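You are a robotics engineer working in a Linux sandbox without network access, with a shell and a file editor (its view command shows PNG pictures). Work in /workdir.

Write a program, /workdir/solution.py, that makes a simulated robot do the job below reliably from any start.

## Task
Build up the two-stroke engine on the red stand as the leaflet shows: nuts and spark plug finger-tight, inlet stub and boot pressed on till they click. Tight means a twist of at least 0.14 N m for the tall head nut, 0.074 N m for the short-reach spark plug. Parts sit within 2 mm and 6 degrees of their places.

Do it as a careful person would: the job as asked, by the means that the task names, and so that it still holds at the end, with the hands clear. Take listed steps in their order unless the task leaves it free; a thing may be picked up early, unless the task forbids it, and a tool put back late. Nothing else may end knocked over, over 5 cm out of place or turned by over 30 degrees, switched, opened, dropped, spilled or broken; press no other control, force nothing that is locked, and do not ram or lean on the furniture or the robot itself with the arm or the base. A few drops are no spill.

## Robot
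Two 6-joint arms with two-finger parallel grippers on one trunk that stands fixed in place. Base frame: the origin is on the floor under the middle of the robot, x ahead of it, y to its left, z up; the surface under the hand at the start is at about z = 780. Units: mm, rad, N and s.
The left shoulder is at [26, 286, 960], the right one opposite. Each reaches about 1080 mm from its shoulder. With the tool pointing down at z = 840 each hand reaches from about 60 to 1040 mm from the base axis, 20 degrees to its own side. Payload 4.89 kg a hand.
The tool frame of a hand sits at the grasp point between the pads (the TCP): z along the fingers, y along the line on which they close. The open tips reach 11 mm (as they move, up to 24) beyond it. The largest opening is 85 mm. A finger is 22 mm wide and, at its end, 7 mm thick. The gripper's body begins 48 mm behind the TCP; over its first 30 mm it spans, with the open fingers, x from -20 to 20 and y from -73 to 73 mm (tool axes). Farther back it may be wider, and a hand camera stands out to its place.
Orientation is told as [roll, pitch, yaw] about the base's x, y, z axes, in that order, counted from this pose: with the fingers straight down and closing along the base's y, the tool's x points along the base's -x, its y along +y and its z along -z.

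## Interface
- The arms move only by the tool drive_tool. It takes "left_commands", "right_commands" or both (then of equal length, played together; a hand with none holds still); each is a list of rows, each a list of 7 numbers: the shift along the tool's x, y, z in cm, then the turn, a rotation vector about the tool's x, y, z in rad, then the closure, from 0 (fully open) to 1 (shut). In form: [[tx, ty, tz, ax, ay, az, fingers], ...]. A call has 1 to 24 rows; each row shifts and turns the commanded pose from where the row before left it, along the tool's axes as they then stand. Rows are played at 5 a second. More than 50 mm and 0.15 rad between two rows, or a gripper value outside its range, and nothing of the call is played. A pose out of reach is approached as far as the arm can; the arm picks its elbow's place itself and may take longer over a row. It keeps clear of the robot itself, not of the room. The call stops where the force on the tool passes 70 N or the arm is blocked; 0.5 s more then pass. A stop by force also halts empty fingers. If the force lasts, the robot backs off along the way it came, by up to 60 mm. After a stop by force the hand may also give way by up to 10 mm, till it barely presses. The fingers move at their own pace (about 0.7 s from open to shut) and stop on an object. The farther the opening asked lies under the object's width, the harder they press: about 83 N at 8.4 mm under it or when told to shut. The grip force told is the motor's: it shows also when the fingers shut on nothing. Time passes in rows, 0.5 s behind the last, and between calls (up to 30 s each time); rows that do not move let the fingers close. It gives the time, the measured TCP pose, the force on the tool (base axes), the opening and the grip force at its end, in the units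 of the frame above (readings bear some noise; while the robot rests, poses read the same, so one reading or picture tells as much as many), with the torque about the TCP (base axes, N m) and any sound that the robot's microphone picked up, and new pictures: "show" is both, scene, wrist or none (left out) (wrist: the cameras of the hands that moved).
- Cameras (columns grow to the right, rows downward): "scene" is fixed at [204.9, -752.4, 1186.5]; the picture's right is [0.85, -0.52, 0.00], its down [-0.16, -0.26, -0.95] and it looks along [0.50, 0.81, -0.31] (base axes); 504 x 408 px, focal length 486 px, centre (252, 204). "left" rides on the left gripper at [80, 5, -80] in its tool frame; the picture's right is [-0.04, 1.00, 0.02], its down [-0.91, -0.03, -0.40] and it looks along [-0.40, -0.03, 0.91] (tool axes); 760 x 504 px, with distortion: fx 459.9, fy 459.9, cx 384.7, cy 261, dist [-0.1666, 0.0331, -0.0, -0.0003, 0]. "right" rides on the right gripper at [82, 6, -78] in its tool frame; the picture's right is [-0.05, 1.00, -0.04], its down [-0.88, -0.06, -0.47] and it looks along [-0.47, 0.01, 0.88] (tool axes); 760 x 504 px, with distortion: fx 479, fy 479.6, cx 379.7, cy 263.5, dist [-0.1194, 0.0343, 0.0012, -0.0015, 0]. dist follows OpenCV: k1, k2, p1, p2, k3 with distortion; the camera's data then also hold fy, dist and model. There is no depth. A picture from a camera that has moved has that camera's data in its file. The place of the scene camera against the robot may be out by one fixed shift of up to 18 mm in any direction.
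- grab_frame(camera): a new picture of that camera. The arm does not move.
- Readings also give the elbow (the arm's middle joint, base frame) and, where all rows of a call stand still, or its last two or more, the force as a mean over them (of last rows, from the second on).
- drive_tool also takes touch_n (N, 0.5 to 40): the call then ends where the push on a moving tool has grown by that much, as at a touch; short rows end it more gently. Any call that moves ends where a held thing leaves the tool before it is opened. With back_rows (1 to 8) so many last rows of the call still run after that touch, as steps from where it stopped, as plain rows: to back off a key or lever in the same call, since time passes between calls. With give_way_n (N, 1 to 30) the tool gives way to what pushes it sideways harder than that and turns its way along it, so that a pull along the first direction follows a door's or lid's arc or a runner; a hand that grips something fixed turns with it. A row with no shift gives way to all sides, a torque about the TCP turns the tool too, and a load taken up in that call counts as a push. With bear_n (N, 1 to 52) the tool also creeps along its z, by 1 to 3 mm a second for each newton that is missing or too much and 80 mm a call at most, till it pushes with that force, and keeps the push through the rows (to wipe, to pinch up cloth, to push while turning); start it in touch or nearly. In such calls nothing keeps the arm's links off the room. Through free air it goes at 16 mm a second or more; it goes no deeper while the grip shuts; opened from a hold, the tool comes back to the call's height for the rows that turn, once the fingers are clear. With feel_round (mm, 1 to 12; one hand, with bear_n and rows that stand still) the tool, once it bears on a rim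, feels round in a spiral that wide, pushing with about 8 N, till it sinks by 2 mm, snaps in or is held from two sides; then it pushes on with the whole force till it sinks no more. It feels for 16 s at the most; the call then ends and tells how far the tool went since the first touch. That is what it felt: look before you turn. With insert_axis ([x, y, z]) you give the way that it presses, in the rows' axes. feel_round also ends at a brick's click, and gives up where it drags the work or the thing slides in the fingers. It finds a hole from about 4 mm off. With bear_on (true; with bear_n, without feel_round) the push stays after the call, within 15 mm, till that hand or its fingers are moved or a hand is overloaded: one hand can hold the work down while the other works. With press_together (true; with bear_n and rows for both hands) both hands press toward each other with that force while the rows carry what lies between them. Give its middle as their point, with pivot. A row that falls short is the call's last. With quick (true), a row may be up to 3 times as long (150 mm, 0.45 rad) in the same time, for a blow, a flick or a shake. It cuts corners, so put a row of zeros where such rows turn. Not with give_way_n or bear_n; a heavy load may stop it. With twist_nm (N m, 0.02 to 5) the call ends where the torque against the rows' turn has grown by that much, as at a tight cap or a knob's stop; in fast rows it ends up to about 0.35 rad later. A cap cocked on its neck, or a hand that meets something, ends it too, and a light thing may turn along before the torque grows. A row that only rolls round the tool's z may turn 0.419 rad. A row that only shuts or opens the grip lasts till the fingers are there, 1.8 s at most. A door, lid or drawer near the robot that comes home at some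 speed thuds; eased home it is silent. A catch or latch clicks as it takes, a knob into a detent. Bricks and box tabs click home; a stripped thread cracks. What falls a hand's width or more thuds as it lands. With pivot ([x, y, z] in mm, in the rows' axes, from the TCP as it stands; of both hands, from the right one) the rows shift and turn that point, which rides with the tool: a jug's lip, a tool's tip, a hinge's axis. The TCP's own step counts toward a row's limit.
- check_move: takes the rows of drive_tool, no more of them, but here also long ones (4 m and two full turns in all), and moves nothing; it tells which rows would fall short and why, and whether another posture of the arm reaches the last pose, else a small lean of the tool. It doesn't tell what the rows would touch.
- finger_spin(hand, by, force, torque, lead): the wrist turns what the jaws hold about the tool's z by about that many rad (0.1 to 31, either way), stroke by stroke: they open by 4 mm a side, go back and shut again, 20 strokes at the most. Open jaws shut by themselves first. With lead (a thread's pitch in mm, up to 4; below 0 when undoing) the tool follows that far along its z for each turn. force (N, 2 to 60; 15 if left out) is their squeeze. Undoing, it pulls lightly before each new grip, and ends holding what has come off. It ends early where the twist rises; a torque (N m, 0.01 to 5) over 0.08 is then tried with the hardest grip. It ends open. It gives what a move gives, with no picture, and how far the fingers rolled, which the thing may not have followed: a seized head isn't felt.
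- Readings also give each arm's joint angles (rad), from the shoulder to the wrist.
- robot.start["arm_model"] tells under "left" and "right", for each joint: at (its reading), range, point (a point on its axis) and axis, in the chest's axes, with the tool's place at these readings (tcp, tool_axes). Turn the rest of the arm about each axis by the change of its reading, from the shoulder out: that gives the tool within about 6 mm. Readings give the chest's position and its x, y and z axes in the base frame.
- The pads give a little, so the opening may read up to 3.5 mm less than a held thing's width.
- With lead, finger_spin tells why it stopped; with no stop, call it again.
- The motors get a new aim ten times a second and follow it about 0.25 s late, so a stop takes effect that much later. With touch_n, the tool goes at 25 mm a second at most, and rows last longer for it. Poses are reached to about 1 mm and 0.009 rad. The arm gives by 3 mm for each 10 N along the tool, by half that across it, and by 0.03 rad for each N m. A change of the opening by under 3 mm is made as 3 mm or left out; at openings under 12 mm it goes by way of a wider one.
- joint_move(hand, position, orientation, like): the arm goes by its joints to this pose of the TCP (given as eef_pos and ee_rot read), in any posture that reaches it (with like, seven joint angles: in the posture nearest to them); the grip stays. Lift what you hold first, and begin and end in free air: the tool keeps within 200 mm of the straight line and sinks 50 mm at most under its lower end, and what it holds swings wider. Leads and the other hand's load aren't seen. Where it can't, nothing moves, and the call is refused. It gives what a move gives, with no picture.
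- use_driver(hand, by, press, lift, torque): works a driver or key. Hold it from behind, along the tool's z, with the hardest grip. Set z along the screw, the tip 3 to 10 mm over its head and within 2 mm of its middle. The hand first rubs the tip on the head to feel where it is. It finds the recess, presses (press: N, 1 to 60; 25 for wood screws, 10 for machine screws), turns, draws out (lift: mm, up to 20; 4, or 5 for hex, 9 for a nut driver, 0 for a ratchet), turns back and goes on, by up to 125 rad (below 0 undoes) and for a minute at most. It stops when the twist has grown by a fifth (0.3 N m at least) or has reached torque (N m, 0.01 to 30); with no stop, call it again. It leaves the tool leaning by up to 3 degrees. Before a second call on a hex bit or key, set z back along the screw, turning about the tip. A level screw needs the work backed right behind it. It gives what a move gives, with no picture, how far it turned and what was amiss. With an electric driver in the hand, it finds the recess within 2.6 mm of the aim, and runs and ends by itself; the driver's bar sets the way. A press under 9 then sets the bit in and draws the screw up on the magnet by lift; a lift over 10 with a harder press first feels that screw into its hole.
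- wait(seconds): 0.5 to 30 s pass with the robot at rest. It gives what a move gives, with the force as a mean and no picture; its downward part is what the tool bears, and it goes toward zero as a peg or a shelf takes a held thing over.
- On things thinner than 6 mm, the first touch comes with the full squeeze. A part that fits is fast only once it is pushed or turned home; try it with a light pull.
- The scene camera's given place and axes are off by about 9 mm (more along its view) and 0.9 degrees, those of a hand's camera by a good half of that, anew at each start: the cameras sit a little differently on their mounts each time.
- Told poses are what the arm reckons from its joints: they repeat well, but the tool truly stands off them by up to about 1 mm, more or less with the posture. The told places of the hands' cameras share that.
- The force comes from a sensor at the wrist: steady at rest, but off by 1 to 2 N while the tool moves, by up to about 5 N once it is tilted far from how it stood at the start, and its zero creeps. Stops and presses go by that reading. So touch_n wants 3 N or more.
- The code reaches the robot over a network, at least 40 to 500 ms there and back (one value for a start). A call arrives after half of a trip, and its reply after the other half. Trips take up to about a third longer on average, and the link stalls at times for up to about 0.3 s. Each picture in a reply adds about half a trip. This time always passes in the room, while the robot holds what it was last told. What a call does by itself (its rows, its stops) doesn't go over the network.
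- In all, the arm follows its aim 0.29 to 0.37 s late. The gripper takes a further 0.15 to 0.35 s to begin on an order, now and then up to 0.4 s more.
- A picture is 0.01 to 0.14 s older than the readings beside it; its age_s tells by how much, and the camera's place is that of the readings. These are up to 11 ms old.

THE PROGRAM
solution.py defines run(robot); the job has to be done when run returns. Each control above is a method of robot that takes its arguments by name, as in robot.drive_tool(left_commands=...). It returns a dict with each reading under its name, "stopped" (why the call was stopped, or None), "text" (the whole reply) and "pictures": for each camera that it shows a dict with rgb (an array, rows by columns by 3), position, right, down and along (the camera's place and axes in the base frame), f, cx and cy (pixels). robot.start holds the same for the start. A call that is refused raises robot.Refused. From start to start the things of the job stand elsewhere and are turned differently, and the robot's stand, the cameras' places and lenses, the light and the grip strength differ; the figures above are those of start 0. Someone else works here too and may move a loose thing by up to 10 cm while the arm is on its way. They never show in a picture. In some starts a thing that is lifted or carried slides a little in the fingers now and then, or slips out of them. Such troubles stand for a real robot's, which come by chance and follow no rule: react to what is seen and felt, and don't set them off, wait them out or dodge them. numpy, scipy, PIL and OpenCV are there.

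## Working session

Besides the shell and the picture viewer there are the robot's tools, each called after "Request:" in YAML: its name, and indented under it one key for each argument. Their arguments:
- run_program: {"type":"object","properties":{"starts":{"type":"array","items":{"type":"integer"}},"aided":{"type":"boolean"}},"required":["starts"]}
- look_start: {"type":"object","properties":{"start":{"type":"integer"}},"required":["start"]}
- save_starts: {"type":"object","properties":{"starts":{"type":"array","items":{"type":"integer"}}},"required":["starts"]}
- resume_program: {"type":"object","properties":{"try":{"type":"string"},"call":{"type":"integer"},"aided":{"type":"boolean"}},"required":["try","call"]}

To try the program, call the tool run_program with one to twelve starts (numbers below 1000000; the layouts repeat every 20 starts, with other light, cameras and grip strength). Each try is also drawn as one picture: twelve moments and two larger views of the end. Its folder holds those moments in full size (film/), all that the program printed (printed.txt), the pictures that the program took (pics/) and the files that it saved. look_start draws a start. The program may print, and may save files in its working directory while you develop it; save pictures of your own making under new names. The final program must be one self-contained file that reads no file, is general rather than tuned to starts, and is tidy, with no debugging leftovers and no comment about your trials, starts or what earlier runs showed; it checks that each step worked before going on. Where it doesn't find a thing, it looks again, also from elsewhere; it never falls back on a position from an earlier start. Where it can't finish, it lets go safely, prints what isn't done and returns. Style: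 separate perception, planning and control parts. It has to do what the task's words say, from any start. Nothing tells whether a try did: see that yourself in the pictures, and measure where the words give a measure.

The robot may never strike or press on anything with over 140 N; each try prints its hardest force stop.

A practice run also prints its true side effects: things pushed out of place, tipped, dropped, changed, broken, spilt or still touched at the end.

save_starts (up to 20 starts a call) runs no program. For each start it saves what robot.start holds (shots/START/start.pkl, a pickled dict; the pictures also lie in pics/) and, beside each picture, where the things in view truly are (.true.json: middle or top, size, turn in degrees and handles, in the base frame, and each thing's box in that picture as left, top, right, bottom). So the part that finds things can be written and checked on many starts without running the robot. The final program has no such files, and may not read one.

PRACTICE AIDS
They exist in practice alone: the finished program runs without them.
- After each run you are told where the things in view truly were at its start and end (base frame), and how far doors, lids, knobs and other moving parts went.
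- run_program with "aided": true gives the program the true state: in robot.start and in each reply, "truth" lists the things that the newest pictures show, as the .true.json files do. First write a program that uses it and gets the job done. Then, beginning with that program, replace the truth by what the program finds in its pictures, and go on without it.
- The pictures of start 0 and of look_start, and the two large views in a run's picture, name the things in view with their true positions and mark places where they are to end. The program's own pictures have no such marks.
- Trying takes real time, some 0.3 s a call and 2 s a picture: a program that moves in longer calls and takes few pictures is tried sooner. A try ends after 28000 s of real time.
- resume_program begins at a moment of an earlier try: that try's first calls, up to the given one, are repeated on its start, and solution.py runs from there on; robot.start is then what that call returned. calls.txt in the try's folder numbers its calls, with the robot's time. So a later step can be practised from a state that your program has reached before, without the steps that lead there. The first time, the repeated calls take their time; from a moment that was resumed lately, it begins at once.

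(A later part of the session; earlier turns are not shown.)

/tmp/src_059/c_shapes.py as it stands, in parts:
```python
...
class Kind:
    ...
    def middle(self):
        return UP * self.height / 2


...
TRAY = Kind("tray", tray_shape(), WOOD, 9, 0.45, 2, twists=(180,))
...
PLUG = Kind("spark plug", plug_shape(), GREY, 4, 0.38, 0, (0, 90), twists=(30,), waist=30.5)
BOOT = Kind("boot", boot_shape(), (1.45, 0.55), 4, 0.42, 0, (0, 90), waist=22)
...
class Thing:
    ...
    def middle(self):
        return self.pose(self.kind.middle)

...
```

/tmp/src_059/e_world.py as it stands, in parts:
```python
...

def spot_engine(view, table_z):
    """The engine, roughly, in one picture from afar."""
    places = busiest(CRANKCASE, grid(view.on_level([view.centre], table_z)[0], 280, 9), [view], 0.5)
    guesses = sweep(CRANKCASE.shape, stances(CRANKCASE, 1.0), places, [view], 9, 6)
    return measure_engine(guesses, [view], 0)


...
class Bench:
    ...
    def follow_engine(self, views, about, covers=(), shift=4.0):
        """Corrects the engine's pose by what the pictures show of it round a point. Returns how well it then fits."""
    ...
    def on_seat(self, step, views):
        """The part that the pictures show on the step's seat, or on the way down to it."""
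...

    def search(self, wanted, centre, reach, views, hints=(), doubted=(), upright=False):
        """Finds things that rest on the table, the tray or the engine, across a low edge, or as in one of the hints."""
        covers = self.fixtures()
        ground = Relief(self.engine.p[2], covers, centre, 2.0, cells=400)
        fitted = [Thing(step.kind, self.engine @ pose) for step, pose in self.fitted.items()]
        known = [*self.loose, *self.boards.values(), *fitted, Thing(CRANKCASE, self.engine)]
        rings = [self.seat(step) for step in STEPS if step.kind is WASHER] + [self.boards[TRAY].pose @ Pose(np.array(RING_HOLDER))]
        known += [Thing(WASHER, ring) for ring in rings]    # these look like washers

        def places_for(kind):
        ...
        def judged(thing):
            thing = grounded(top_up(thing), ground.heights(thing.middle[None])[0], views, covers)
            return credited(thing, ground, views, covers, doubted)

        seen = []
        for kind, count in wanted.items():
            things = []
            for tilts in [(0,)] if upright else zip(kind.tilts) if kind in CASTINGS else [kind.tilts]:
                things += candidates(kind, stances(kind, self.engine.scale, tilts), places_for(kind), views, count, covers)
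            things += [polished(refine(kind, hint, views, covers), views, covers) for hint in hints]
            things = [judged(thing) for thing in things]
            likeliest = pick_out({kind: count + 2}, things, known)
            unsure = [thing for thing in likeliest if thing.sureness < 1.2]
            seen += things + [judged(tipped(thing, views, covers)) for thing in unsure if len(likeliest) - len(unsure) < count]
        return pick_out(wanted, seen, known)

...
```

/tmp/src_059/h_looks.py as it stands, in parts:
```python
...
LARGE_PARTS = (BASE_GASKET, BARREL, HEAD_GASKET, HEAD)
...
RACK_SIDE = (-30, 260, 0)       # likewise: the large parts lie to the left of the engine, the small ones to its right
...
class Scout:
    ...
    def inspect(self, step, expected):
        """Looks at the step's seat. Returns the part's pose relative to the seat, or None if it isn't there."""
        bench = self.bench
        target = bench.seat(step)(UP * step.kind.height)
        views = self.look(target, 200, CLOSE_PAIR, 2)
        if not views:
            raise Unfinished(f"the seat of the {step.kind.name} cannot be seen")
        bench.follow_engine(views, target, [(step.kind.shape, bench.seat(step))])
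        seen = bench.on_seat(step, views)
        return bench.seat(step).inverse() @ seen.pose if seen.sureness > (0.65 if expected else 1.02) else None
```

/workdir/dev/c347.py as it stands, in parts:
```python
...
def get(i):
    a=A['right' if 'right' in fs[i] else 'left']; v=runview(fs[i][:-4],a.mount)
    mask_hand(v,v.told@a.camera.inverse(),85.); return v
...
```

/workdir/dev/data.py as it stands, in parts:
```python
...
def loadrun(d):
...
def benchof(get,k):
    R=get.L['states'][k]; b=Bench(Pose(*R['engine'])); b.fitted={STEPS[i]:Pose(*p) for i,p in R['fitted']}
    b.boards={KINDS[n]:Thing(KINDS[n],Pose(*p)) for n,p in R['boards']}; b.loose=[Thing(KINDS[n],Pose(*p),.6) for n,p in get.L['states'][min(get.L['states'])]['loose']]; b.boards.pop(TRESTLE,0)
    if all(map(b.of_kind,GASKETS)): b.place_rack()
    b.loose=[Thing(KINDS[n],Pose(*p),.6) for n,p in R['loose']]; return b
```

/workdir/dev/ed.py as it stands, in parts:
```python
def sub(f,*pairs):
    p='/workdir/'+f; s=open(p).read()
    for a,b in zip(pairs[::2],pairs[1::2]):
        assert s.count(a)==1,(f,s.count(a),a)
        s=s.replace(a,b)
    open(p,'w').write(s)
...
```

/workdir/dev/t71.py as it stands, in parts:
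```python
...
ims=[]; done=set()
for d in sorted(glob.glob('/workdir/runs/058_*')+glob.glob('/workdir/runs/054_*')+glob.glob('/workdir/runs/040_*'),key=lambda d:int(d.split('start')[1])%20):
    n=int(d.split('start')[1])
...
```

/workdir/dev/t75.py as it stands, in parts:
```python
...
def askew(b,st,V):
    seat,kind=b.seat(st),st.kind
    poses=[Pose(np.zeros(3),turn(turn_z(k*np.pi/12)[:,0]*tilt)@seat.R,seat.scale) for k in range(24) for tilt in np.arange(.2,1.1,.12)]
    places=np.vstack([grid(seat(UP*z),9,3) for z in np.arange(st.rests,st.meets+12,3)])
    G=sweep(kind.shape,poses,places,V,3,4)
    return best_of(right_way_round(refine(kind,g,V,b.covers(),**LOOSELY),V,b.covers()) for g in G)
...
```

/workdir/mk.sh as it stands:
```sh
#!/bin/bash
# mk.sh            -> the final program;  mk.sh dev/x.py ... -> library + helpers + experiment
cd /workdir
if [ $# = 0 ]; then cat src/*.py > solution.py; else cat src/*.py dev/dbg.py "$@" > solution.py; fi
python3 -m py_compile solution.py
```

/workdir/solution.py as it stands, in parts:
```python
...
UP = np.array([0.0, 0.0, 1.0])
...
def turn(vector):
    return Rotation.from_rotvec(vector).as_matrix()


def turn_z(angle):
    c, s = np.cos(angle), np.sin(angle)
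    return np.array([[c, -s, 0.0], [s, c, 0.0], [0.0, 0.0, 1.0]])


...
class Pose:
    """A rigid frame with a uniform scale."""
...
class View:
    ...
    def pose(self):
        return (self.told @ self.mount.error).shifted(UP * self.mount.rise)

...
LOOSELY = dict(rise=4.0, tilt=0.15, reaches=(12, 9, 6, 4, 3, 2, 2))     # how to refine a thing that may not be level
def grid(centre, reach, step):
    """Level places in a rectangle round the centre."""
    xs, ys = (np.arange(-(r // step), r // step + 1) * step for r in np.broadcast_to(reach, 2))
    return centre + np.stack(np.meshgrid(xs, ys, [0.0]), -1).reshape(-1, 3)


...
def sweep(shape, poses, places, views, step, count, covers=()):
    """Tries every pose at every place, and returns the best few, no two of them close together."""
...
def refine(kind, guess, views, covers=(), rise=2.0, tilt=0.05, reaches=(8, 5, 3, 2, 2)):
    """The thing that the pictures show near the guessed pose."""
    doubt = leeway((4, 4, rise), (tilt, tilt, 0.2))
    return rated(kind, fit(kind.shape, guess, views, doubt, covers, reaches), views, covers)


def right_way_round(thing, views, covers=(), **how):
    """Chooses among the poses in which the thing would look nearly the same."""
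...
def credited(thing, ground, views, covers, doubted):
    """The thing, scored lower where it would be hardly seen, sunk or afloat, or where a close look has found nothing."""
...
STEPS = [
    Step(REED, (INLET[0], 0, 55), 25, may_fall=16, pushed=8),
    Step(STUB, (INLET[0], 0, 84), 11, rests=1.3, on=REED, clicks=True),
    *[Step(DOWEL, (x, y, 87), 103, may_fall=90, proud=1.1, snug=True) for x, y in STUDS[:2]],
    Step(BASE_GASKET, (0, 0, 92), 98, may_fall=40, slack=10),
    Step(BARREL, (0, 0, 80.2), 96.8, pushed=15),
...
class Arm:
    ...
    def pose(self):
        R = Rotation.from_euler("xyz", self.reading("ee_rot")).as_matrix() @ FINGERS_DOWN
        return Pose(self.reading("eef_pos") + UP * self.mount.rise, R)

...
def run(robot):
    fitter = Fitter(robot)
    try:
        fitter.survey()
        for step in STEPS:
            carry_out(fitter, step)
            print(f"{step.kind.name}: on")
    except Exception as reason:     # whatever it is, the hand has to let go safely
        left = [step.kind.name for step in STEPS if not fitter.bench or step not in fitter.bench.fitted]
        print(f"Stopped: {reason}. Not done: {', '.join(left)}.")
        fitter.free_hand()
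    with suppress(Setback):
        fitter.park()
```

View /workdir/v/a.png

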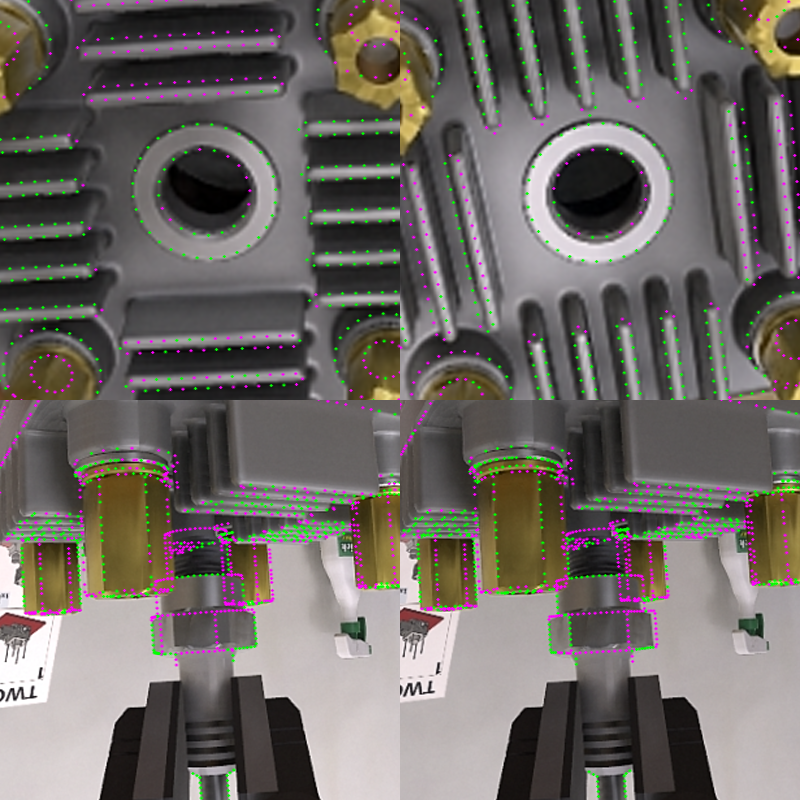

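```bash
cd /workdir && cat dev/ed.py | head -12; python3 - <<'EOF'
import sys; sys.path.insert(0,'dev')
from ed import sub
sub('src/e_world.py','''    def search(self, wanted,''','''    def askew(self, step, views):
        """What the pictures show of the step's part leaning over, if the part that should centre it is on."""
        kind, seat, covers = step.kind, self.seat(step), self.covers()
        if not any(done.kind is step.on for done in self.fitted):
            return []
        leans = [turn(turn_z(k * np.pi / 12)[:, 0] * tilt) for k in range(24) for tilt in np.arange(0.32, 1.2, 0.12)]
        places = np.vstack([grid(seat(UP * z), 9, 3) for z in np.arange(step.rests, step.meets + 12, 3)])
        guesses = sweep(kind.shape, [Pose(np.zeros(3), lean, seat.scale) for lean in leans], places, views, 3, 4)
        things = [right_way_round(refine(kind, guess, views, covers, **LOOSELY), views, covers) for guess in guesses]
        return [thing for thing in things if thing.sureness > 1.15 and 0.3 < thing.pose.tilt < 1.4]

    def search(self, wanted,''',
'''"""Finds things that rest on the table, the tray or the engine, across a low edge, or as in one of the hints."""''',
'''"""Finds things that rest on the table, tray or engine, across a low edge, askew on their seat, or as in a hint."""''',
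'''            return credited(thing, ground, views, covers, doubted)
''','''            thing = credited(thing, ground, views, covers, doubted)
            return replace(thing, score=0.78 * thing.score) if (thing.middle - self.engine.p)[0] > CLUTTER else thing
''',
'''            things = [judged(thing) for thing in things]
''','''            for step in STEPS:
                if step.kind is kind and all(np.abs(self.seat(step).p - centre)[:2] < np.add(reach, kind.height / 2)):
                    things += self.askew(step, views)
            things = [judged(thing) for thing in things]
''',
'''def spot_engine(view, table_z):''','''CLUTTER = 240                   # so far behind the engine lie all sorts of things that may look like a part


def spot_engine(view, table_z):''')
sub('src/h_looks.py','''        seen = bench.on_seat(step, views)
        return''','''        seen = bench.on_seat(step, views)
        if seen.sureness < 0.95 and bench.askew(step, views):
            return None
        return''')
EOF
cd dev; cat > t77.py <<'EOF'
from data import *
import re as _re
src=open('/workdir/src/e_world.py').read().replace('thing.sureness > 1.15 and ',''); exec(src)
for d in sorted(glob.glob('/workdir/runs/058_*'))[int(sys.argv[1])::2]+sorted(glob.glob('/workdir/runs/040_*'))[int(sys.argv[1])::2]:
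    g=loadrun(os.path.basename(d)); S=g.L['states']; e=S[0]['engine'][0]
    out=[os.path.basename(d),'maxx %.0f'%max(p[0][0]-e[0] for k in S for n,p in S[k]['loose'])]
    for k in (1,16,17):
        if k not in S: continue
        b=benchof(g,k); st=STEPS[k]
        for kk in (k-1,k):
            idx=[i for i,x in enumerate(g.L['log']) if x['step']==kk and any(f[0]=='seat' for f in x['fits'])][-2:]
            V=[g(i) for i in idx]; sc=[f[3] for f in V[0].fits if f[0]=='seat'][0]
            out.append(('| %s empty'%st.kind.name[:5] if kk<k else 'on(%.2f)'%(sc/st.kind.sure))+' %.2f'%max([t.sureness for t in b.askew(st,V)],default=0))
    print(*out,flush=True)
EOF
export OMP_NUM_THREADS=1 OPENBLAS_NUM_THREADS=1; time (python3 t77.py 0 > /tmp/o0 & python3 t77.py 1 > /tmp/o1; wait); cat /tmp/o0 /tmp/o1
```

```text
def sub(f,*pairs):
    p='/workdir/'+f; s=open(p).read()
    for a,b in zip(pairs[::2],pairs[1::2]):
        assert s.count(a)==1,(f,s.count(a),a)
        s=s.replace(a,b)
    open(p,'w').write(s)
def cut(f,a,b,new):
    """replace from the start of a up to (not including) b; b=None: to the end"""
    p='/workdir/'+f; s=open(p).read(); assert s.count(a)==1,(f,s.count(a),a)
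    i=s.index(a); j=s.index(b,i+1) if b else len(s)
    open(p,'w').write(s[:i]+new+s[j:])
058_start320 maxx 114 | inlet empty 0.00 on(1.43) 0.00 | spark empty 0.00 on(1.39) 0.00 | boot empty 0.00 on(1.90) 0.00
058_start324 maxx 106 | inlet empty 0.00 on(1.48) 0.00 | spark empty 0.00 on(1.40) 0.00 | boot empty 0.00 on(1.82) 0.00
058_start326 maxx 64 | inlet empty 0.00 on(1.53) 0.00 | spark empty 0.00 on(1.39) 0.00 | boot empty 0.00 on(1.81) 0.00
058_start332 maxx 39 | inlet empty 0.00 on(1.42) 0.00 | spark empty 0.00 on(1.36) 0.00 | boot empty 0.00 on(1.74) 0.00
058_start336 maxx 101 | inlet empty 0.00 on(1.44) 0.00 | spark empty 0.00 on(1.30) 0.00 | boot empty 0.00 on(1.78) 0.00
058_start339 maxx 108 | inlet empty 0.00 on(1.30) 0.00 | spark empty 0.00 on(1.38) 0.00 | boot empty 0.00 on(1.60) 0.00
040_start260 maxx 122 | inlet empty 0.00 on(1.33) 0.00 | spark empty 0.00 on(1.34) 0.00 | boot empty 0.00 on(1.82) 0.00
040_start264 maxx 107 | inlet empty 0.00 on(1.49) 0.00 | spark empty 0.00 on(1.47) 0.00 | boot empty 0.00 on(1.80) 0.00
040_start269 maxx 96 | inlet empty 0.00 on(1.47) 0.00 | spark empty 0.00 on(1.32) 0.00 | boot empty 0.00 on(1.61) 0.00
040_start271 maxx 167 | inlet empty 0.00 on(1.27) 0.00 | spark empty 0.00 on(1.32) 0.00 | boot empty 0.00 on(1.65) 0.00
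040_start274 maxx 72 | inlet empty 0.00 on(1.07) 0.00 | spark empty 0.00 on(0.72) 0.00 | boot empty 0.00 on(1.51) 0.00
040_start277 maxx 51 | inlet empty 0.00 on(1.47) 0.00 | spark empty 0.00 on(1.43) 0.00 | boot empty 0.00 on(1.77) 0.00
058_start323 maxx 95 | inlet empty 0.00 on(1.48) 0.00 | spark empty 0.00 on(1.39) 0.00 | boot empty 0.00 on(1.77) 0.00
058_start325 maxx 120 | inlet empty 0.00 on(1.37) 0.00 | spark empty 0.00 on(1.39) 0.00 | boot empty 0.00 on(1.77) 0.00
058_start330 maxx 64 | inlet empty 0.00 on(1.46) 0.00 | spark empty 0.00 on(1.13) 0.00 | boot empty 0.00 on(1.68) 0.00
058_start334 maxx 71 | inlet empty 0.00 on(1.42) 0.00 | spark empty 0.00 on(1.52) 0.00 | boot empty 0.00 on(1.77) 0.00
058_start337 maxx 51 | inlet empty 0.00 on(1.24) 0.00 | spark empty 0.00 on(1.59) 0.00 | boot empty 0.00 on(1.81) 0.00
040_start263 maxx 95 | inlet empty 0.00 on(1.46) 0.00 | spark empty 0.00 on(1.37) 0.00 | boot empty 0.00 on(1.67) 0.00
040_start267 maxx 90 | inlet empty 0.00 on(1.40) 0.00
040_start270 maxx 63 | inlet empty 0.00 on(1.41) 0.00 | spark empty 0.00 on(1.34) 0.00 | boot empty 0.00 on(1.74) 0.00
040_start272 maxx 39 | inlet empty 0.00 on(1.49) 1.21 | spark empty 0.00 on(1.35) 0.00 | boot empty 0.00 on(1.65) 0.00
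040_start276 maxx 94 | inlet empty 0.00 on(1.51) 0.00 | spark empty 0.00 on(1.41) 0.00 | boot empty 0.00 on(1.88) 0.00
040_start278 maxx 93 | inlet empty 0.00 on(1.46) 0.00 | spark empty 0.00 on(1.37) 0.00 | boot empty 0.00 on(1.76) 0.00
real	1m20.764s
user	2m27.305s
sys	0m1.459s
```

```bash
cd /workdir/dev && cat > t78.py <<'EOF'
from c347 import *
st=STEPS[16]
V=[get(i) for i in (118,119)]
b.follow_engine(V,b.seat(st)(UP*PLUG.height),[(PLUG.shape,b.seat(st))])
P=lambda f:[(round(float(x.sureness),2),x.middle.round(),round(np.degrees(x.pose.tilt))) for x in f]
print('inspect',b.on_seat(st,V).sureness,P(b.askew(st,V)))
t=time.time(); f=b.search({PLUG:2},Thing(PLUG,b.seat(st)).middle,200,[get(i) for i in range(120,124)]); print('far',P(f),time.time()-t)
print('close',P(b.search({PLUG:1},f[0].middle,24,[get(i) for i in (128,129,130)],[f[0].pose])))
print('clutter',P(b.search({PLUG:2},b.boards[TRAY].pose.p+(150,-150,0),220,[get(i) for i in range(196,200)])))
print('tray',P(b.search(Counter([PLUG,BOOT]),b.boards[TRAY].pose.p,210,[get(i) for i in range(124,128)])))
b.fitted={}
print('large',P(b.search(Counter(LARGE_PARTS),b.engine.p+RACK_SIDE,(260,190),[get(i) for i in range(11,16)],upright=True)))
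EOF
time python3 t78.py; cat x3.py | head -40; cat x2.py
```

```text
inspect 0.5893998680983535 [(1.68, array([659.,  73., 972.]), 53), (1.68, array([659.,  73., 972.]), 53), (1.68, array([659.,  73., 972.]), 53)]
far [(1.64, array([659.,  73., 972.]), 53), (0.69, array([695.,  81., 960.]), 90)] 28.014582633972168
close [(1.72, array([659.,  72., 972.]), 53)]
clutter [(0.66, array([ 963., -308.,  795.]), 90), (0.64, array([ 953., -288.,  799.]), 69)]
tray [(1.84, array([ 529., -288.,  795.]), 90), (0.84, array([650.,   3., 912.]), 131)]
large [(1.82, array([761., 278., 832.]), 0), (1.71, array([585., 384., 807.]), 0), (1.68, array([579., 264., 807.]), 0), (1.67, array([713., 393., 814.]), 0)]

# experiment: forced drops; the nuts are put on but not run down
STOP_AT=99
PDROP=(.4,.4,.3,.3,.5,.2,.4,.3,.12,.12,.12,.12,.35,.35,.35,.35,.3,.5)
def true(n): print('    TRUE',[(t['name'][:4],t['centre'],t['foot_top_z']) for t in STATE.get('truth') or [] if t['name'].startswith(n)])
DROP={}
_drv=Arm.drive
def drive(a,rows,**k):
    f=STATE['f']; st=STATE.get('step')
    if f.load and not k and len(rows)>8 and DROP.get(st) and max(norm(np.array(rows)[:,:3]))>1.2:
        n=int(DROP.pop(st)*len(rows)); rows=[list(r) for r in rows[:n+3]]
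        for r in rows[n:]: r[6]=max(0,1-(f.load.grasp.width+5)/85)
        _drv(a,rows); _drv(a,a.still(4)); print('  FORCED DROP',f.load.thing.kind.name,a.pose.p.round(),'engine',f.bench.engine.inverse()(a.pose.p).round()); a.emptied=True
        return 'the held thing left the tool'
    return _drv(a,rows,**k)
Arm.drive=drive
_co=carry_out
TN={REED:'reed',STUB:'rubb',DOWEL:'holl',BASE_GASKET:'gree',BARREL:'finn',HEAD_GASKET:'copp',HEAD:'cyli',WASHER:'head w',NUT:'tall',PLUG:'shor',BOOT:'spar'}
def carry_out(f,st):
    try: _co(f,st)
    except Unfinished as e:
        if 'dev stop' in str(e) or st.kind in (BARREL,HEAD,PLUG): true(TN[st.kind]); raise
        print('  GIVEN UP',e); true(TN[st.kind]); f.free_hand(); f.astray=None
_haunts=Scout.haunts; Scout.haunts=lambda s,k:_haunts(s,k)[:5]
_screw=Fitter.screw_home; Fitter.screw_home=lambda f,st,h:None if st.kind is NUT else _screw(f,st,h)
_insp=Scout.inspect
def inspect(f,st,e):
    o=_insp(f,st,e)
    return replace(o,p=at_height(o.p,0)) if o is not None and st.kind is NUT else o
Scout.inspect=inspect
_main=_run
def _run(robot):
    rng=np.random.default_rng(int(sum(robot.start["left_eef_pos"])*10))
    for k,p in enumerate(PDROP):
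        if rng.random()<p: DROP[k]=rng.uniform(.15,.9)
    return _main(robot)
STOP_AT=99
real	1m49.066s
user	1m57.943s
sys	0m0.443s
```

Request:
save_starts:
  starts: [0]

```text
shots/0: start.pkl, pics/000_scene.true.json, pics/000_right.true.json, pics/000_left.true.json
```

```bash
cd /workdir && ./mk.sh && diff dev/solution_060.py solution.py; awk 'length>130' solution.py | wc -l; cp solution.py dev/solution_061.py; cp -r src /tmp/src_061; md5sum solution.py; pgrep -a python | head
```

```text
946a947,949
> CLUTTER = 240                   # so far behind the engine lie all sorts of things that may look like a part
> 
> 
1054a1058,1068
>     def askew(self, step, views):
>         """What the pictures show of the step's part leaning over, if the part that should centre it is on."""
>         kind, seat, covers = step.kind, self.seat(step), self.covers()
>         if not any(done.kind is step.on for done in self.fitted):
>             return []
>         leans = [turn(turn_z(k * np.pi / 12)[:, 0] * tilt) for k in range(24) for tilt in np.arange(0.32, 1.2, 0.12)]
>         places = np.vstack([grid(seat(UP * z), 9, 3) for z in np.arange(step.rests, step.meets + 12, 3)])
>         guesses = sweep(kind.shape, [Pose(np.zeros(3), lean, seat.scale) for lean in leans], places, views, 3, 4)
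>         things = [right_way_round(refine(kind, guess, views, covers, **LOOSELY), views, covers) for guess in guesses]
>         return [thing for thing in things if thing.sureness > 1.15 and 0.3 < thing.pose.tilt < 1.4]
> 
1056c1070
<         """Finds things that rest on the table, the tray or the engine, across a low edge, or as in one of the hints."""
---
>         """Finds things that rest on the table, tray or engine, across a low edge, askew on their seat, or as in a hint."""
1076c1090,1091
<             return credited(thing, ground, views, covers, doubted)
---
>             thing = credited(thing, ground, views, covers, doubted)
>             return replace(thing, score=0.78 * thing.score) if (thing.middle - self.engine.p)[0] > CLUTTER else thing
1083a1099,1101
>             for step in STEPS:
>                 if step.kind is kind and all(np.abs(self.seat(step).p - centre)[:2] < np.add(reach, kind.height / 2)):
>                     things += self.askew(step, views)
2042a2061,2062
>         if seen.sureness < 0.95 and bench.askew(step, views):
>             return None
5
40d8596a0509f34c48a1ff8d98e03cbb  solution.py
```

Request:
run_program:
  starts: [347,361,363,364,365,366,367,372,374,375,376,379]

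```text
start 347: the program ran to its end; ended at 1828 s after 905 calls; force stops 0; side effects: none; picture: runs/066_start347/film.png
truly, at the start (base frame, mm): reed valve block middle [600.0, -295.0, 804.0], turned -78.0 degrees; green base gasket middle [580.0, 264.0, 806.0], turned -93.0 degrees; finned cylinder barrel middle [766.0, 281.0, 831.0], turned 125.0 degrees; copper head gasket middle [585.0, 384.0, 806.0], turned -81.0 degrees; cylinder head middle [713.0, 393.0, 814.0], turned 59.0 degrees; hollow dowel middle [634.0, -216.0, 800.0], turned -31.0 degrees; head washer middle [546.0, -74.0, 803.0], turned -101.0 degrees; hollow dowel middle [568.0, -120.0, 800.0], turned 0.0 degrees; head washer middle [541.0, -117.0, 803.0], turned -79.0 degrees; head washer middle [535.0, -159.0, 803.0], turned -112.0 degrees; head washer middle [529.0, -202.0, 803.0], turned -93.0 degrees; rubber inlet stub middle [668.0, -204.0, 809.0], turned -165.0 degrees; tall head nut middle [671.0, -152.0, 800.0], turned -66.0 degrees; tall head nut middle [585.0, -89.0, 800.0], turned -37.0 degrees; tall head nut middle [509.0, -197.0, 800.0], turned -34.0 degrees; tall head nut middle [730.0, -270.0, 800.0], turned 91.0 degrees
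truly, at the end (base frame, mm): reed valve block middle [668.0, 9.0, 858.0], turned -93.0 degrees; finned cylinder barrel middle [665.0, 81.0, 901.0], turned -93.0 degrees; cylinder head middle [672.0, 80.0, 953.0], turned -93.0 degrees; rubber inlet stub middle [668.0, 9.0, 882.0], turned -109.0 degrees; tall head nut middle [646.0, 110.0, 970.0], turned 111.0 degrees; tall head nut middle [643.0, 55.0, 970.0], turned 71.0 degrees; tall head nut middle [698.0, 52.0, 970.0], turned 105.0 degrees; tall head nut middle [701.0, 107.0, 970.0], turned -129.0 degrees; short-reach spark plug middle [672.0, 80.0, 972.0], turned 131.0 degrees; spark plug boot middle [672.0, 80.0, 998.0], turned -162.0 degrees
reed block: on
inlet stub: on
dowel: on
dowel: on
base gasket: on
barrel: on
head gasket: on
head: on
washer: on
washer: on
washer: on
  the spark plug has moved
washer: on
  the nut has moved
  the nut has moved
nut: on
  the nut has moved
nut: on
nut: on
  the nut has moved
  the nut slipped out
nut: on
spark plug: on
boot: on

start 361: the program ran to its end; ended at 2053 s after 977 calls; force stops 0; side effects: none; picture: runs/066_start361/film.png
truly, at the start (base frame, mm): reed valve block middle [552.0, -225.0, 811.0], turned -59.0 degrees; green base gasket middle [341.0, 286.0, 807.0], turned -82.0 degrees; finned cylinder barrel middle [517.0, 318.0, 830.0], turned -86.0 degrees; copper head gasket middle [325.0, 398.0, 806.0], turned -84.0 degrees; cylinder head middle [452.0, 417.0, 813.0], turned -82.0 degrees; hollow dowel middle [403.0, -214.0, 799.0], turned -170.0 degrees; hollow dowel middle [399.0, -118.0, 799.0], turned -106.0 degrees; head washer middle [368.0, -123.0, 802.0], turned -89.0 degrees; head washer middle [366.0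, -164.0, 802.0], turned -75.0 degrees; rubber inlet stub middle [353.0, -56.0, 807.0], turned 102.0 degrees; tall head nut middle [505.0, -254.0, 790.0], turned 133.0 degrees; tall head nut middle [436.0, -203.0, 799.0], turned 41.0 degrees; tall head nut middle [336.0, -272.0, 790.0], turned -50.0 degrees; tall head nut middle [500.0, -108.0, 799.0], turned -163.0 degrees; short-reach spark plug middle [440.0, -56.0, 802.0], turned 145.0 degrees; spark plug boot middle [432.0, -134.0, 802.0], turned -171.0 degrees
truly, at the end (base frame, mm): reed valve block middle [489.0, 61.0, 855.0], turned 95.0 degrees; finned cylinder barrel middle [476.0, 129.0, 897.0], turned -85.0 degrees; cylinder head middle [482.0, 129.0, 946.0], turned 96.0 degrees; rubber inlet stub middle [489.0, 61.0, 878.0], turned 144.0 degrees; tall head nut middle [459.0, 101.0, 963.0], turned -88.0 degrees; tall head nut middle [506.0, 159.0, 963.0], turned 162.0 degrees; tall head nut middle [454.0, 154.0, 963.0], turned -108.0 degrees; tall head nut middle [511.0, 106.0, 963.0], turned 115.0 degrees; short-reach spark plug middle [482.0, 129.0, 965.0], turned -30.0 degrees; spark plug boot middle [482.0, 129.0, 990.0], turned -92.0 degrees
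reed block: on
inlet stub: on
dowel: on
dowel: on
base gasket: on
barrel: on
head gasket: on
head: on
washer: on
washer: on
washer: on
washer: on
nut: on
  stopped in row 3 (right hand): the held thing left the tool; the commanded pose is now the measured one
nut: on
  the nut slipped out
nut: on
  the nut is gone from its place
nut: on
spark plug: on
boot: on

start 363: the program ran to its end; ended at 1537 s after 833 calls; force stops 0; side effects: none; picture: runs/066_start363/film.png
truly, at the start (base frame, mm): reed valve block middle [725.0, -140.0, 791.0], turned 134.0 degrees; green base gasket middle [596.0, 234.0, 795.0], turned -93.0 degrees; finned cylinder barrel middle [775.0, 234.0, 818.0], turned -143.0 degrees; copper head gasket middle [604.0, 350.0, 795.0], turned -89.0 degrees; cylinder head middle [736.0, 358.0, 802.0], turned -81.0 degrees; hollow dowel middle [763.0, -300.0, 787.0], turned 176.0 degrees; head washer middle [547.0, -185.0, 790.0], turned -74.0 degrees; hollow dowel middle [575.0, -180.0, 787.0], turned -83.0 degrees; head washer middle [548.0, -227.0, 790.0], turned 96.0 degrees; head washer middle [548.0, -268.0, 790.0], turned 87.0 degrees; head washer middle [548.0, -309.0, 790.0], turned 113.0 degrees; rubber inlet stub middle [722.0, -291.0, 796.0], turned 72.0 degrees; tall head nut middle [685.0, -362.0, 787.0], turned 113.0 degrees; tall head nut middle [500.0, -357.0, 778.0], turned -5.0 degrees; tall head nut middle [670.0, -260.0, 787.0], turned 77.0 degrees; tall head nut middle [525.0, -202.0, 787.0], turned 48.0 degrees
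truly, at the end (base frame, mm): reed valve block middle [681.0, -54.0, 843.0], turned -92.0 degrees; finned cylinder barrel middle [677.0, 15.0, 885.0], turned -92.0 degrees; cylinder head middle [683.0, 15.0, 934.0], turned -92.0 degrees; head washer middle [709.0, -12.0, 941.0], turned 129.0 degrees; rubber inlet stub middle [681.0, -54.0, 867.0], turned 152.0 degrees; tall head nut middle [709.0, -12.0, 951.0], turned -146.0 degrees; tall head nut middle [658.0, 43.0, 951.0], turned -117.0 degrees; tall head nut middle [656.0, -10.0, 951.0], turned 174.0 degrees; short-reach spark plug middle [683.0, 15.0, 953.0], turned -103.0 degrees; spark plug boot middle [683.0, 15.0, 978.0], turned -135.0 degrees
reed block: on
inlet stub: on
dowel: on
dowel: on
base gasket: on
barrel: on
head gasket: on
head: on
washer: on
washer: on
washer: on
washer: on
nut: on
nut: on
nut: on
nut: on
spark plug: on
boot: on

start 364: the program ran to its end; ended at 1995 s after 907 calls; force stops 0; side effects: none; picture: runs/066_start364/film.png
truly, at the start (base frame, mm): reed valve block middle [701.0, -363.0, 810.0], turned 145.0 degrees; green base gasket middle [654.0, 208.0, 804.0], turned -100.0 degrees; finned cylinder barrel middle [767.0, 167.0, 830.0], turned 107.0 degrees; copper head gasket middle [674.0, 336.0, 803.0], turned -90.0 degrees; cylinder head middle [817.0, 312.0, 811.0], turned -100.0 degrees; hollow dowel middle [773.0, -337.0, 797.0], turned -58.0 degrees; head washer middle [581.0, -205.0, 800.0], turned -93.0 degrees; hollow dowel middle [784.0, -209.0, 797.0], turned -154.0 degrees; head washer middle [575.0, -250.0, 800.0], turned -76.0 degrees; head washer middle [569.0, -295.0, 800.0], turned -110.0 degrees; head washer middle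 [563.0, -341.0, 800.0], turned 98.0 degrees; rubber inlet stub middle [695.0, -300.0, 806.0], turned -88.0 degrees; tall head nut middle [648.0, -252.0, 797.0], turned 17.0 degrees; tall head nut middle [648.0, -310.0, 797.0], turned -3.0 degrees; tall head nut middle [562.0, -391.0, 797.0], turned -44.0 degrees; tall head nut middle [736.0, -417.0, 797.0], turned 126.0 degrees
truly, at the end (base frame, mm): reed valve block middle [703.0, -108.0, 858.0], turned -96.0 degrees; finned cylinder barrel middle [704.0, -31.0, 905.0], turned -95.0 degrees; cylinder head middle [710.0, -31.0, 960.0], turned -96.0 degrees; rubber inlet stub middle [703.0, -108.0, 884.0], turned -23.0 degrees; tall head nut middle [737.0, -64.0, 978.0], turned 97.0 degrees; spark plug boot middle [710.0, -31.0, 1008.0], turned -162.0 degrees
reed block: on
inlet stub: on
dowel: on
dowel: on
base gasket: on
barrel: on
head gasket: on
  stopped in row 8 (left hand): the held thing left the tool; the commanded pose is now the measured one
head: on
washer: on
washer: on
washer: on
washer: on
  the nut has moved
nut: on
  the nut has moved
nut: on
  the nut has moved
nut: on
  the nut has moved
nut: on
spark plug: on
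  the boot has moved
boot: on

start 365: the program ran to its end; ended at 1750 s after 801 calls; force stops 0; side effects: none; picture: runs/066_start365/film.png
truly, at the start (base frame, mm): reed valve block middle [601.0, -326.0, 814.0], turned 4.0 degrees; green base gasket middle [606.0, 187.0, 812.0], turned -101.0 degrees; finned cylinder barrel middle [790.0, 98.0, 833.0], turned -31.0 degrees; copper head gasket middle [631.0, 315.0, 811.0], turned 68.0 degrees; cylinder head middle [755.0, 292.0, 818.0], turned 22.0 degrees; hollow dowel middle [642.0, -355.0, 801.0], turned -168.0 degrees; head washer middle [529.0, -201.0, 804.0], turned 87.0 degrees; hollow dowel middle [606.0, -384.0, 801.0], turned 178.0 degrees; head washer middle [516.0, -240.0, 804.0], turned -112.0 degrees; head washer middle [504.0, -279.0, 804.0], turned 66.0 degrees; head washer middle [491.0, -319.0, 804.0], turned 87.0 degrees; rubber inlet stub middle [643.0, -248.0, 810.0], turned -65.0 degrees; tall head nut middle [485.0, -150.0, 793.0], turned -117.0 degrees; tall head nut middle [713.0, -416.0, 793.0], turned -21.0 degrees; tall head nut middle [715.0, -365.0, 796.0], turned -77.0 degrees; tall head nut middle [482.0, -362.0, 801.0], turned 95.0 degrees
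truly, at the end (base frame, mm): reed valve block middle [658.0, -123.0, 857.0], turned 77.0 degrees; finned cylinder barrel middle [667.0, -53.0, 899.0], turned -103.0 degrees; cylinder head middle [673.0, -54.0, 948.0], turned -103.0 degrees; rubber inlet stub middle [658.0, -123.0, 880.0], turned 0.0 degrees; tall head nut middle [642.0, -74.0, 964.0], turned 23.0 degrees; tall head nut middle [704.0, -35.0, 964.0], turned -112.0 degrees; tall head nut middle [653.0, -23.0, 964.0], turned 180.0 degrees; tall head nut middle [693.0, -86.0, 964.0], turned 25.0 degrees; short-reach spark plug middle [673.0, -54.0, 966.0], turned 178.0 degrees; spark plug boot middle [673.0, -54.0, 991.0], turned -18.0 degrees
reed block: on
inlet stub: on
dowel: on
dowel: on
base gasket: on
barrel: on
head gasket: on
head: on
washer: on
washer: on
washer: on
washer: on
nut: on
nut: on
nut: on
nut: on
spark plug: on
  the boot has moved
boot: on

start 366: the program ran to its end; ended at 1704 s after 838 calls; force stops 0; side effects: none; picture: runs/066_start366/film.png
truly, at the start (base frame, mm): reed valve block middle [563.0, -161.0, 804.0], turned 179.0 degrees; green base gasket middle [413.0, 226.0, 801.0], turned -100.0 degrees; finned cylinder barrel middle [562.0, 153.0, 823.0], turned -168.0 degrees; copper head gasket middle [433.0, 342.0, 801.0], turned 64.0 degrees; cylinder head middle [552.0, 333.0, 808.0], turned 141.0 degrees; hollow dowel middle [478.0, -267.0, 791.0], turned 82.0 degrees; rubber inlet stub middle [527.0, -234.0, 800.0], turned 32.0 degrees; tall head nut middle [441.0, -302.0, 791.0], turned -38.0 degrees; tall head nut middle [530.0, -361.0, 791.0], turned -7.0 degrees; tall head nut middle [484.0, -208.0, 791.0], turned -73.0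 degrees; short-reach spark plug middle [574.0, -304.0, 794.0], turned 13.0 degrees; spark plug boot middle [500.0, -307.0, 794.0], turned -88.0 degrees; stand-mounted crankcase middle [502.0, -6.0, 866.0], turned -97.0 degrees; cylinder board middle [487.0, 272.0, 790.0], turned -100.0 degrees; paper offcut middle [786.0, 30.0, 794.0], its own corners [[754.0, 83.0, 787.0], [770.0, -17.0, 776.0], [797.0, -8.0, 791.0], [823.0, 69.0, 818.0]], 100% lying open; long paper towel middle [701.0, -428.0, 778.0], its own corners [[617.0, -341.0, 776.0], [591.0, -437.0, 776.0], [789.0, -473.0, 779.0], [732.0, -369.0, 779.0]], 100% lying open
truly, at the end (base frame, mm): reed valve block middle [495.0, -61.0, 847.0], turned -97.0 degrees; finned cylinder barrel middle [498.0, 8.0, 889.0], turned -98.0 degrees; cylinder head middle [504.0, 8.0, 938.0], turned 83.0 degrees; rubber inlet stub middle [495.0, -61.0, 870.0], turned 38.0 degrees; tall head nut middle [527.0, -22.0, 955.0], turned -104.0 degrees; short-reach spark plug middle [504.0, 8.0, 957.0], turned -139.0 degrees; spark plug boot middle [504.0, 8.0, 982.0], turned -139.0 degrees
reed block: on
inlet stub: on
dowel: on
dowel: on
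base gasket: on
barrel: on
head gasket: on
head: on
washer: on
washer: on
washer: on
washer: on
nut: on
nut: on
nut: on
nut: on
spark plug: on
boot: on

start 367: the program ran to its end; ended at 1706 s after 858 calls; force stops 0; side effects: none; picture: runs/066_start367/film.png
truly, at the start (base frame, mm): reed valve block middle [600.0, -295.0, 804.0], turned -78.0 degrees; green base gasket middle [580.0, 264.0, 806.0], turned -93.0 degrees; finned cylinder barrel middle [766.0, 281.0, 831.0], turned 125.0 degrees; copper head gasket middle [585.0, 384.0, 806.0], turned -81.0 degrees; cylinder head middle [713.0, 393.0, 814.0], turned 59.0 degrees; hollow dowel middle [634.0, -216.0, 800.0], turned -31.0 degrees; head washer middle [546.0, -74.0, 803.0], turned -101.0 degrees; hollow dowel middle [568.0, -120.0, 800.0], turned 0.0 degrees; head washer middle [541.0, -117.0, 803.0], turned -79.0 degrees; head washer middle [535.0, -159.0, 803.0], turned -112.0 degrees; head washer middle [529.0, -202.0, 803.0], turned -93.0 degrees; rubber inlet stub middle [668.0, -204.0, 809.0], turned -165.0 degrees; tall head nut middle [671.0, -152.0, 800.0], turned -67.0 degrees; tall head nut middle [585.0, -89.0, 800.0], turned -37.0 degrees; tall head nut middle [509.0, -197.0, 800.0], turned -34.0 degrees; tall head nut middle [730.0, -270.0, 800.0], turned 92.0 degrees
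truly, at the end (base frame, mm): reed valve block middle [668.0, 9.0, 858.0], turned 87.0 degrees; finned cylinder barrel middle [666.0, 81.0, 901.0], turned -94.0 degrees; cylinder head middle [672.0, 81.0, 953.0], turned -94.0 degrees; rubber inlet stub middle [668.0, 9.0, 882.0], turned -95.0 degrees; tall head nut middle [646.0, 110.0, 970.0], turned 102.0 degrees; tall head nut middle [643.0, 55.0, 970.0], turned 78.0 degrees; tall head nut middle [698.0, 52.0, 970.0], turned 102.0 degrees; tall head nut middle [701.0, 106.0, 970.0], turned 29.0 degrees; short-reach spark plug middle [672.0, 81.0, 972.0], turned 132.0 degrees; spark plug boot middle [672.0, 81.0, 998.0], turned -140.0 degrees
reed block: on
inlet stub: on
dowel: on
dowel: on
base gasket: on
barrel: on
head gasket: on
head: on
washer: on
washer: on
washer: on
  the nut has moved
washer: on
  the nut has moved
nut: on
nut: on
nut: on
nut: on
spark plug: on
boot: on

start 372: the program ran to its end; ended at 1845 s after 893 calls; force stops 0; side effects: none; picture: runs/066_start372/film.png
truly, at the start (base frame, mm): reed valve block middle [687.0, -346.0, 809.0], turned 112.0 degrees; green base gasket middle [615.0, 198.0, 806.0], turned -90.0 degrees; finned cylinder barrel middle [800.0, 169.0, 828.0], turned -134.0 degrees; copper head gasket middle [614.0, 318.0, 805.0], turned 101.0 degrees; cylinder head middle [754.0, 303.0, 812.0], turned 105.0 degrees; hollow dowel middle [563.0, -209.0, 797.0], turned 110.0 degrees; head washer middle [590.0, -201.0, 800.0], turned -86.0 degrees; hollow dowel middle [640.0, -271.0, 797.0], turned -112.0 degrees; head washer middle [593.0, -243.0, 800.0], turned 107.0 degrees; head washer middle [596.0, -285.0, 800.0], turned 106.0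 degrees; head washer middle [600.0, -326.0, 800.0], turned -88.0 degrees; rubber inlet stub middle [775.0, -371.0, 805.0], turned -118.0 degrees; tall head nut middle [804.0, -284.0, 796.0], turned 171.0 degrees; tall head nut middle [737.0, -262.0, 796.0], turned 24.0 degrees; tall head nut middle [666.0, -153.0, 788.0], turned -56.0 degrees; tall head nut middle [779.0, -286.0, 796.0], turned -51.0 degrees
truly, at the end (base frame, mm): reed valve block middle [827.0, -60.0, 853.0], turned -32.0 degrees; finned cylinder barrel middle [764.0, -28.0, 895.0], turned -32.0 degrees; cylinder head middle [767.0, -23.0, 945.0], turned 148.0 degrees; rubber inlet stub middle [827.0, -60.0, 877.0], turned -129.0 degrees; tall head nut middle [759.0, 13.0, 961.0], turned -53.0 degrees; tall head nut middle [804.0, -15.0, 961.0], turned -119.0 degrees; tall head nut middle [731.0, -32.0, 961.0], turned 179.0 degrees; tall head nut middle [776.0, -60.0, 961.0], turned -8.0 degrees; short-reach spark plug middle [767.0, -23.0, 963.0], turned -102.0 degrees; spark plug boot middle [767.0, -23.0, 988.0], turned 160.0 degrees
reed block: on
inlet stub: on
dowel: on
dowel: on
base gasket: on
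barrel: on
head gasket: on
head: on
washer: on
washer: on
washer: on
washer: on
  the nut has moved
nut: on
nut: on
nut: on
nut: on
spark plug: on
  the boot has moved
boot: on

start 374: the program ran to its end; ended at 1900 s after 880 calls; force stops 0; side effects: none; picture: runs/066_start374/film.png
truly, at the start (base frame, mm): reed valve block middle [372.0, -312.0, 816.0], turned -143.0 degrees; green base gasket middle [293.0, 205.0, 813.0], turned -87.0 degrees; finned cylinder barrel middle [492.0, 253.0, 835.0], turned 75.0 degrees; copper head gasket middle [288.0, 334.0, 813.0], turned 88.0 degrees; cylinder head middle [435.0, 348.0, 820.0], turned -155.0 degrees; hollow dowel middle [422.0, -203.0, 803.0], turned -83.0 degrees; head washer middle [309.0, -183.0, 806.0], turned 99.0 degrees; hollow dowel middle [389.0, -187.0, 803.0], turned 0.0 degrees; head washer middle [309.0, -224.0, 806.0], turned -105.0 degrees; head washer middle [311.0, -266.0, 806.0], turned -102.0 degrees; head washer middle [312.0, -308.0, 806.0], turned -80.0 degrees; rubber inlet stub middle [445.0, -158.0, 812.0], turned -72.0 degrees; tall head nut middle [345.0, -370.0, 803.0], turned -100.0 degrees; tall head nut middle [442.0, -221.0, 803.0], turned 40.0 degrees; tall head nut middle [454.0, -358.0, 803.0], turned 13.0 degrees; tall head nut middle [436.0, -275.0, 803.0], turned -97.0 degrees
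truly, at the end (base frame, mm): reed valve block middle [441.0, -56.0, 860.0], turned -100.0 degrees; finned cylinder barrel middle [447.0, 14.0, 903.0], turned -99.0 degrees; cylinder head middle [453.0, 13.0, 953.0], turned 80.0 degrees; rubber inlet stub middle [441.0, -56.0, 884.0], turned 24.0 degrees; tall head nut middle [422.0, -9.0, 969.0], turned 122.0 degrees; tall head nut middle [475.0, -18.0, 969.0], turned -141.0 degrees; short-reach spark plug middle [453.0, 13.0, 971.0], turned 85.0 degrees; spark plug boot middle [453.0, 13.0, 997.0], turned -140.0 degrees
reed block: on
inlet stub: on
dowel: on
dowel: on
base gasket: on
barrel: on
head gasket: on
head: on
washer: on
washer: on
washer: on
washer: on
nut: on
nut: on
  the nut is gone from its place
nut: on
  the nut has moved
nut: on
spark plug: on
boot: on

start 375: the program ran to its end; ended at 1820 s after 868 calls; force stops 0; side effects: none; picture: runs/066_start375/film.png
truly, at the start (base frame, mm): reed valve block middle [613.0, -94.0, 815.0], turned 64.0 degrees; green base gasket middle [509.0, 263.0, 809.0], turned -86.0 degrees; finned cylinder barrel middle [702.0, 235.0, 834.0], turned 78.0 degrees; copper head gasket middle [499.0, 391.0, 809.0], turned -69.0 degrees; cylinder head middle [629.0, 394.0, 816.0], turned 129.0 degrees; hollow dowel middle [617.0, -213.0, 802.0], turned 124.0 degrees; head washer middle [506.0, -126.0, 805.0], turned -104.0 degrees; hollow dowel middle [660.0, -250.0, 802.0], turned -65.0 degrees; head washer middle [512.0, -168.0, 805.0], turned -68.0 degrees; head washer middle [518.0, -212.0, 805.0], turned -94.0 degrees; head washer middle [523.0, -254.0, 805.0], turned -76.0 degrees; rubber inlet stub middle [648.0, -189.0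, 811.0], turned -147.0 degrees; tall head nut middle [585.0, -210.0, 802.0], turned 48.0 degrees; tall head nut middle [508.0, -298.0, 802.0], turned 104.0 degrees; tall head nut middle [566.0, -300.0, 802.0], turned 57.0 degrees; tall head nut middle [690.0, -240.0, 802.0], turned 90.0 degrees
truly, at the end (base frame, mm): reed valve block middle [661.0, 6.0, 860.0], turned 96.0 degrees; finned cylinder barrel middle [647.0, 77.0, 904.0], turned -84.0 degrees; cylinder head middle [654.0, 78.0, 956.0], turned 96.0 degrees; rubber inlet stub middle [661.0, 6.0, 885.0], turned -72.0 degrees; tall head nut middle [623.0, 103.0, 973.0], turned 82.0 degrees; tall head nut middle [683.0, 54.0, 973.0], turned 80.0 degrees; tall head nut middle [628.0, 48.0, 973.0], turned 76.0 degrees; short-reach spark plug middle [654.0, 78.0, 975.0], turned -145.0 degrees; spark plug boot middle [654.0, 78.0, 1001.0], turned -153.0 degrees
  the reed block has moved
reed block: on
inlet stub: on
dowel: on
dowel: on
base gasket: on
barrel: on
head gasket: on
head: on
washer: on
washer: on
washer: on
washer: on
  the nut has moved
nut: on
nut: on
  the nut has moved
nut: on
  the nut has moved
nut: on
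spark plug: on
boot: on

start 376: the program ran to its end; ended at 1862 s after 978 calls; force stops 0; side effects: none; picture: runs/066_start376/film.png
truly, at the start (base frame, mm): reed valve block middle [633.0, -160.0, 813.0], turned 169.0 degrees; green base gasket middle [568.0, 201.0, 806.0], turned -86.0 degrees; finned cylinder barrel middle [771.0, 229.0, 833.0], turned 95.0 degrees; copper head gasket middle [559.0, 334.0, 806.0], turned -70.0 degrees; cylinder head middle [689.0, 325.0, 814.0], turned -149.0 degrees; hollow dowel middle [763.0, -191.0, 800.0], turned -174.0 degrees; head washer middle [565.0, -153.0, 803.0], turned 98.0 degrees; hollow dowel middle [689.0, -125.0, 800.0], turned -124.0 degrees; head washer middle [567.0, -198.0, 803.0], turned -78.0 degrees; head washer middle [568.0, -243.0, 803.0], turned 104.0 degrees; head washer middle [569.0, -288.0, 803.0], turned 59.0 degrees; rubber inlet stub middle [730.0, -294.0, 809.0], turned 165.0 degrees; tall head nut middle [682.0, -323.0, 800.0], turned 107.0 degrees; tall head nut middle [706.0, -132.0, 800.0], turned 22.0 degrees; tall head nut middle [788.0, -322.0, 800.0], turned -106.0 degrees; tall head nut middle [559.0, -336.0, 800.0], turned -129.0 degrees
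truly, at the end (base frame, mm): reed valve block middle [702.0, -51.0, 860.0], turned -86.0 degrees; finned cylinder barrel middle [689.0, 25.0, 905.0], turned -86.0 degrees; cylinder head middle [696.0, 25.0, 959.0], turned 94.0 degrees; rubber inlet stub middle [702.0, -51.0, 886.0], turned -178.0 degrees; tall head nut middle [726.0, -1.0, 977.0], turned 88.0 degrees; tall head nut middle [669.0, -6.0, 977.0], turned 160.0 degrees; tall head nut middle [665.0, 51.0, 977.0], turned 61.0 degrees; short-reach spark plug middle [696.0, 25.0, 979.0], turned -89.0 degrees; spark plug boot middle [696.0, 25.0, 1006.0], turned -86.0 degrees
reed block: on
inlet stub: on
dowel: on
dowel: on
base gasket: on
barrel: on
head gasket: on
head: on
washer: on
washer: on
washer: on
washer: on
nut: on
nut: on
  the nut has moved
nut: on
nut: on
spark plug: on
  the boot has moved
boot: on

start 379: the program ran to its end; ended at 1801 s after 860 calls; force stops 0; side effects: none; picture: runs/066_start379/film.png
truly, at the start (base frame, mm): reed valve block middle [720.0, -310.0, 814.0], turned 9.0 degrees; green base gasket middle [481.0, 126.0, 807.0], turned -74.0 degrees; finned cylinder barrel middle [586.0, 135.0, 832.0], turned 45.0 degrees; copper head gasket middle [449.0, 242.0, 807.0], turned 97.0 degrees; cylinder head middle [585.0, 286.0, 814.0], turned 118.0 degrees; hollow dowel middle [770.0, -361.0, 800.0], turned 105.0 degrees; head washer middle [545.0, -287.0, 803.0], turned -88.0 degrees; hollow dowel middle [633.0, -369.0, 800.0], turned 46.0 degrees; head washer middle [552.0, -329.0, 803.0], turned 105.0 degrees; head washer middle [558.0, -372.0, 803.0], turned -88.0 degrees; head washer middle [565.0, -414.0, 803.0], turned 110.0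 degrees; rubber inlet stub middle [672.0, -316.0, 809.0], turned -71.0 degrees; tall head nut middle [641.0, -405.0, 800.0], turned -111.0 degrees; tall head nut middle [783.0, -437.0, 800.0], turned 175.0 degrees; tall head nut middle [548.0, -440.0, 800.0], turned -67.0 degrees; tall head nut middle [535.0, -266.0, 800.0], turned -153.0 degrees
truly, at the end (base frame, mm): reed valve block middle [745.0, -116.0, 858.0], turned 147.0 degrees; finned cylinder barrel middle [681.0, -82.0, 901.0], turned -34.0 degrees; cylinder head middle [685.0, -77.0, 953.0], turned 146.0 degrees; head washer middle [647.0, -84.0, 959.0], turned 153.0 degrees; rubber inlet stub middle [745.0, -116.0, 882.0], turned 55.0 degrees; tall head nut middle [723.0, -69.0, 970.0], turned -53.0 degrees; tall head nut middle [647.0, -84.0, 970.0], turned -151.0 degrees; tall head nut middle [692.0, -114.0, 970.0], turned -68.0 degrees; tall head nut middle [677.0, -39.0, 970.0], turned -154.0 degrees; short-reach spark plug middle [685.0, -77.0, 972.0], turned -119.0 degrees; spark plug boot middle [685.0, -77.0, 998.0], turned -177.0 degrees
reed block: on
inlet stub: on
dowel: on
dowel: on
base gasket: on
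barrel: on
head gasket: on
  the head slipped out
head: on
washer: on
washer: on
washer: on
washer: on
nut: on
  the nut has moved
nut: on
  the nut has moved
nut: on
nut: on
spark plug: on
boot: on
```

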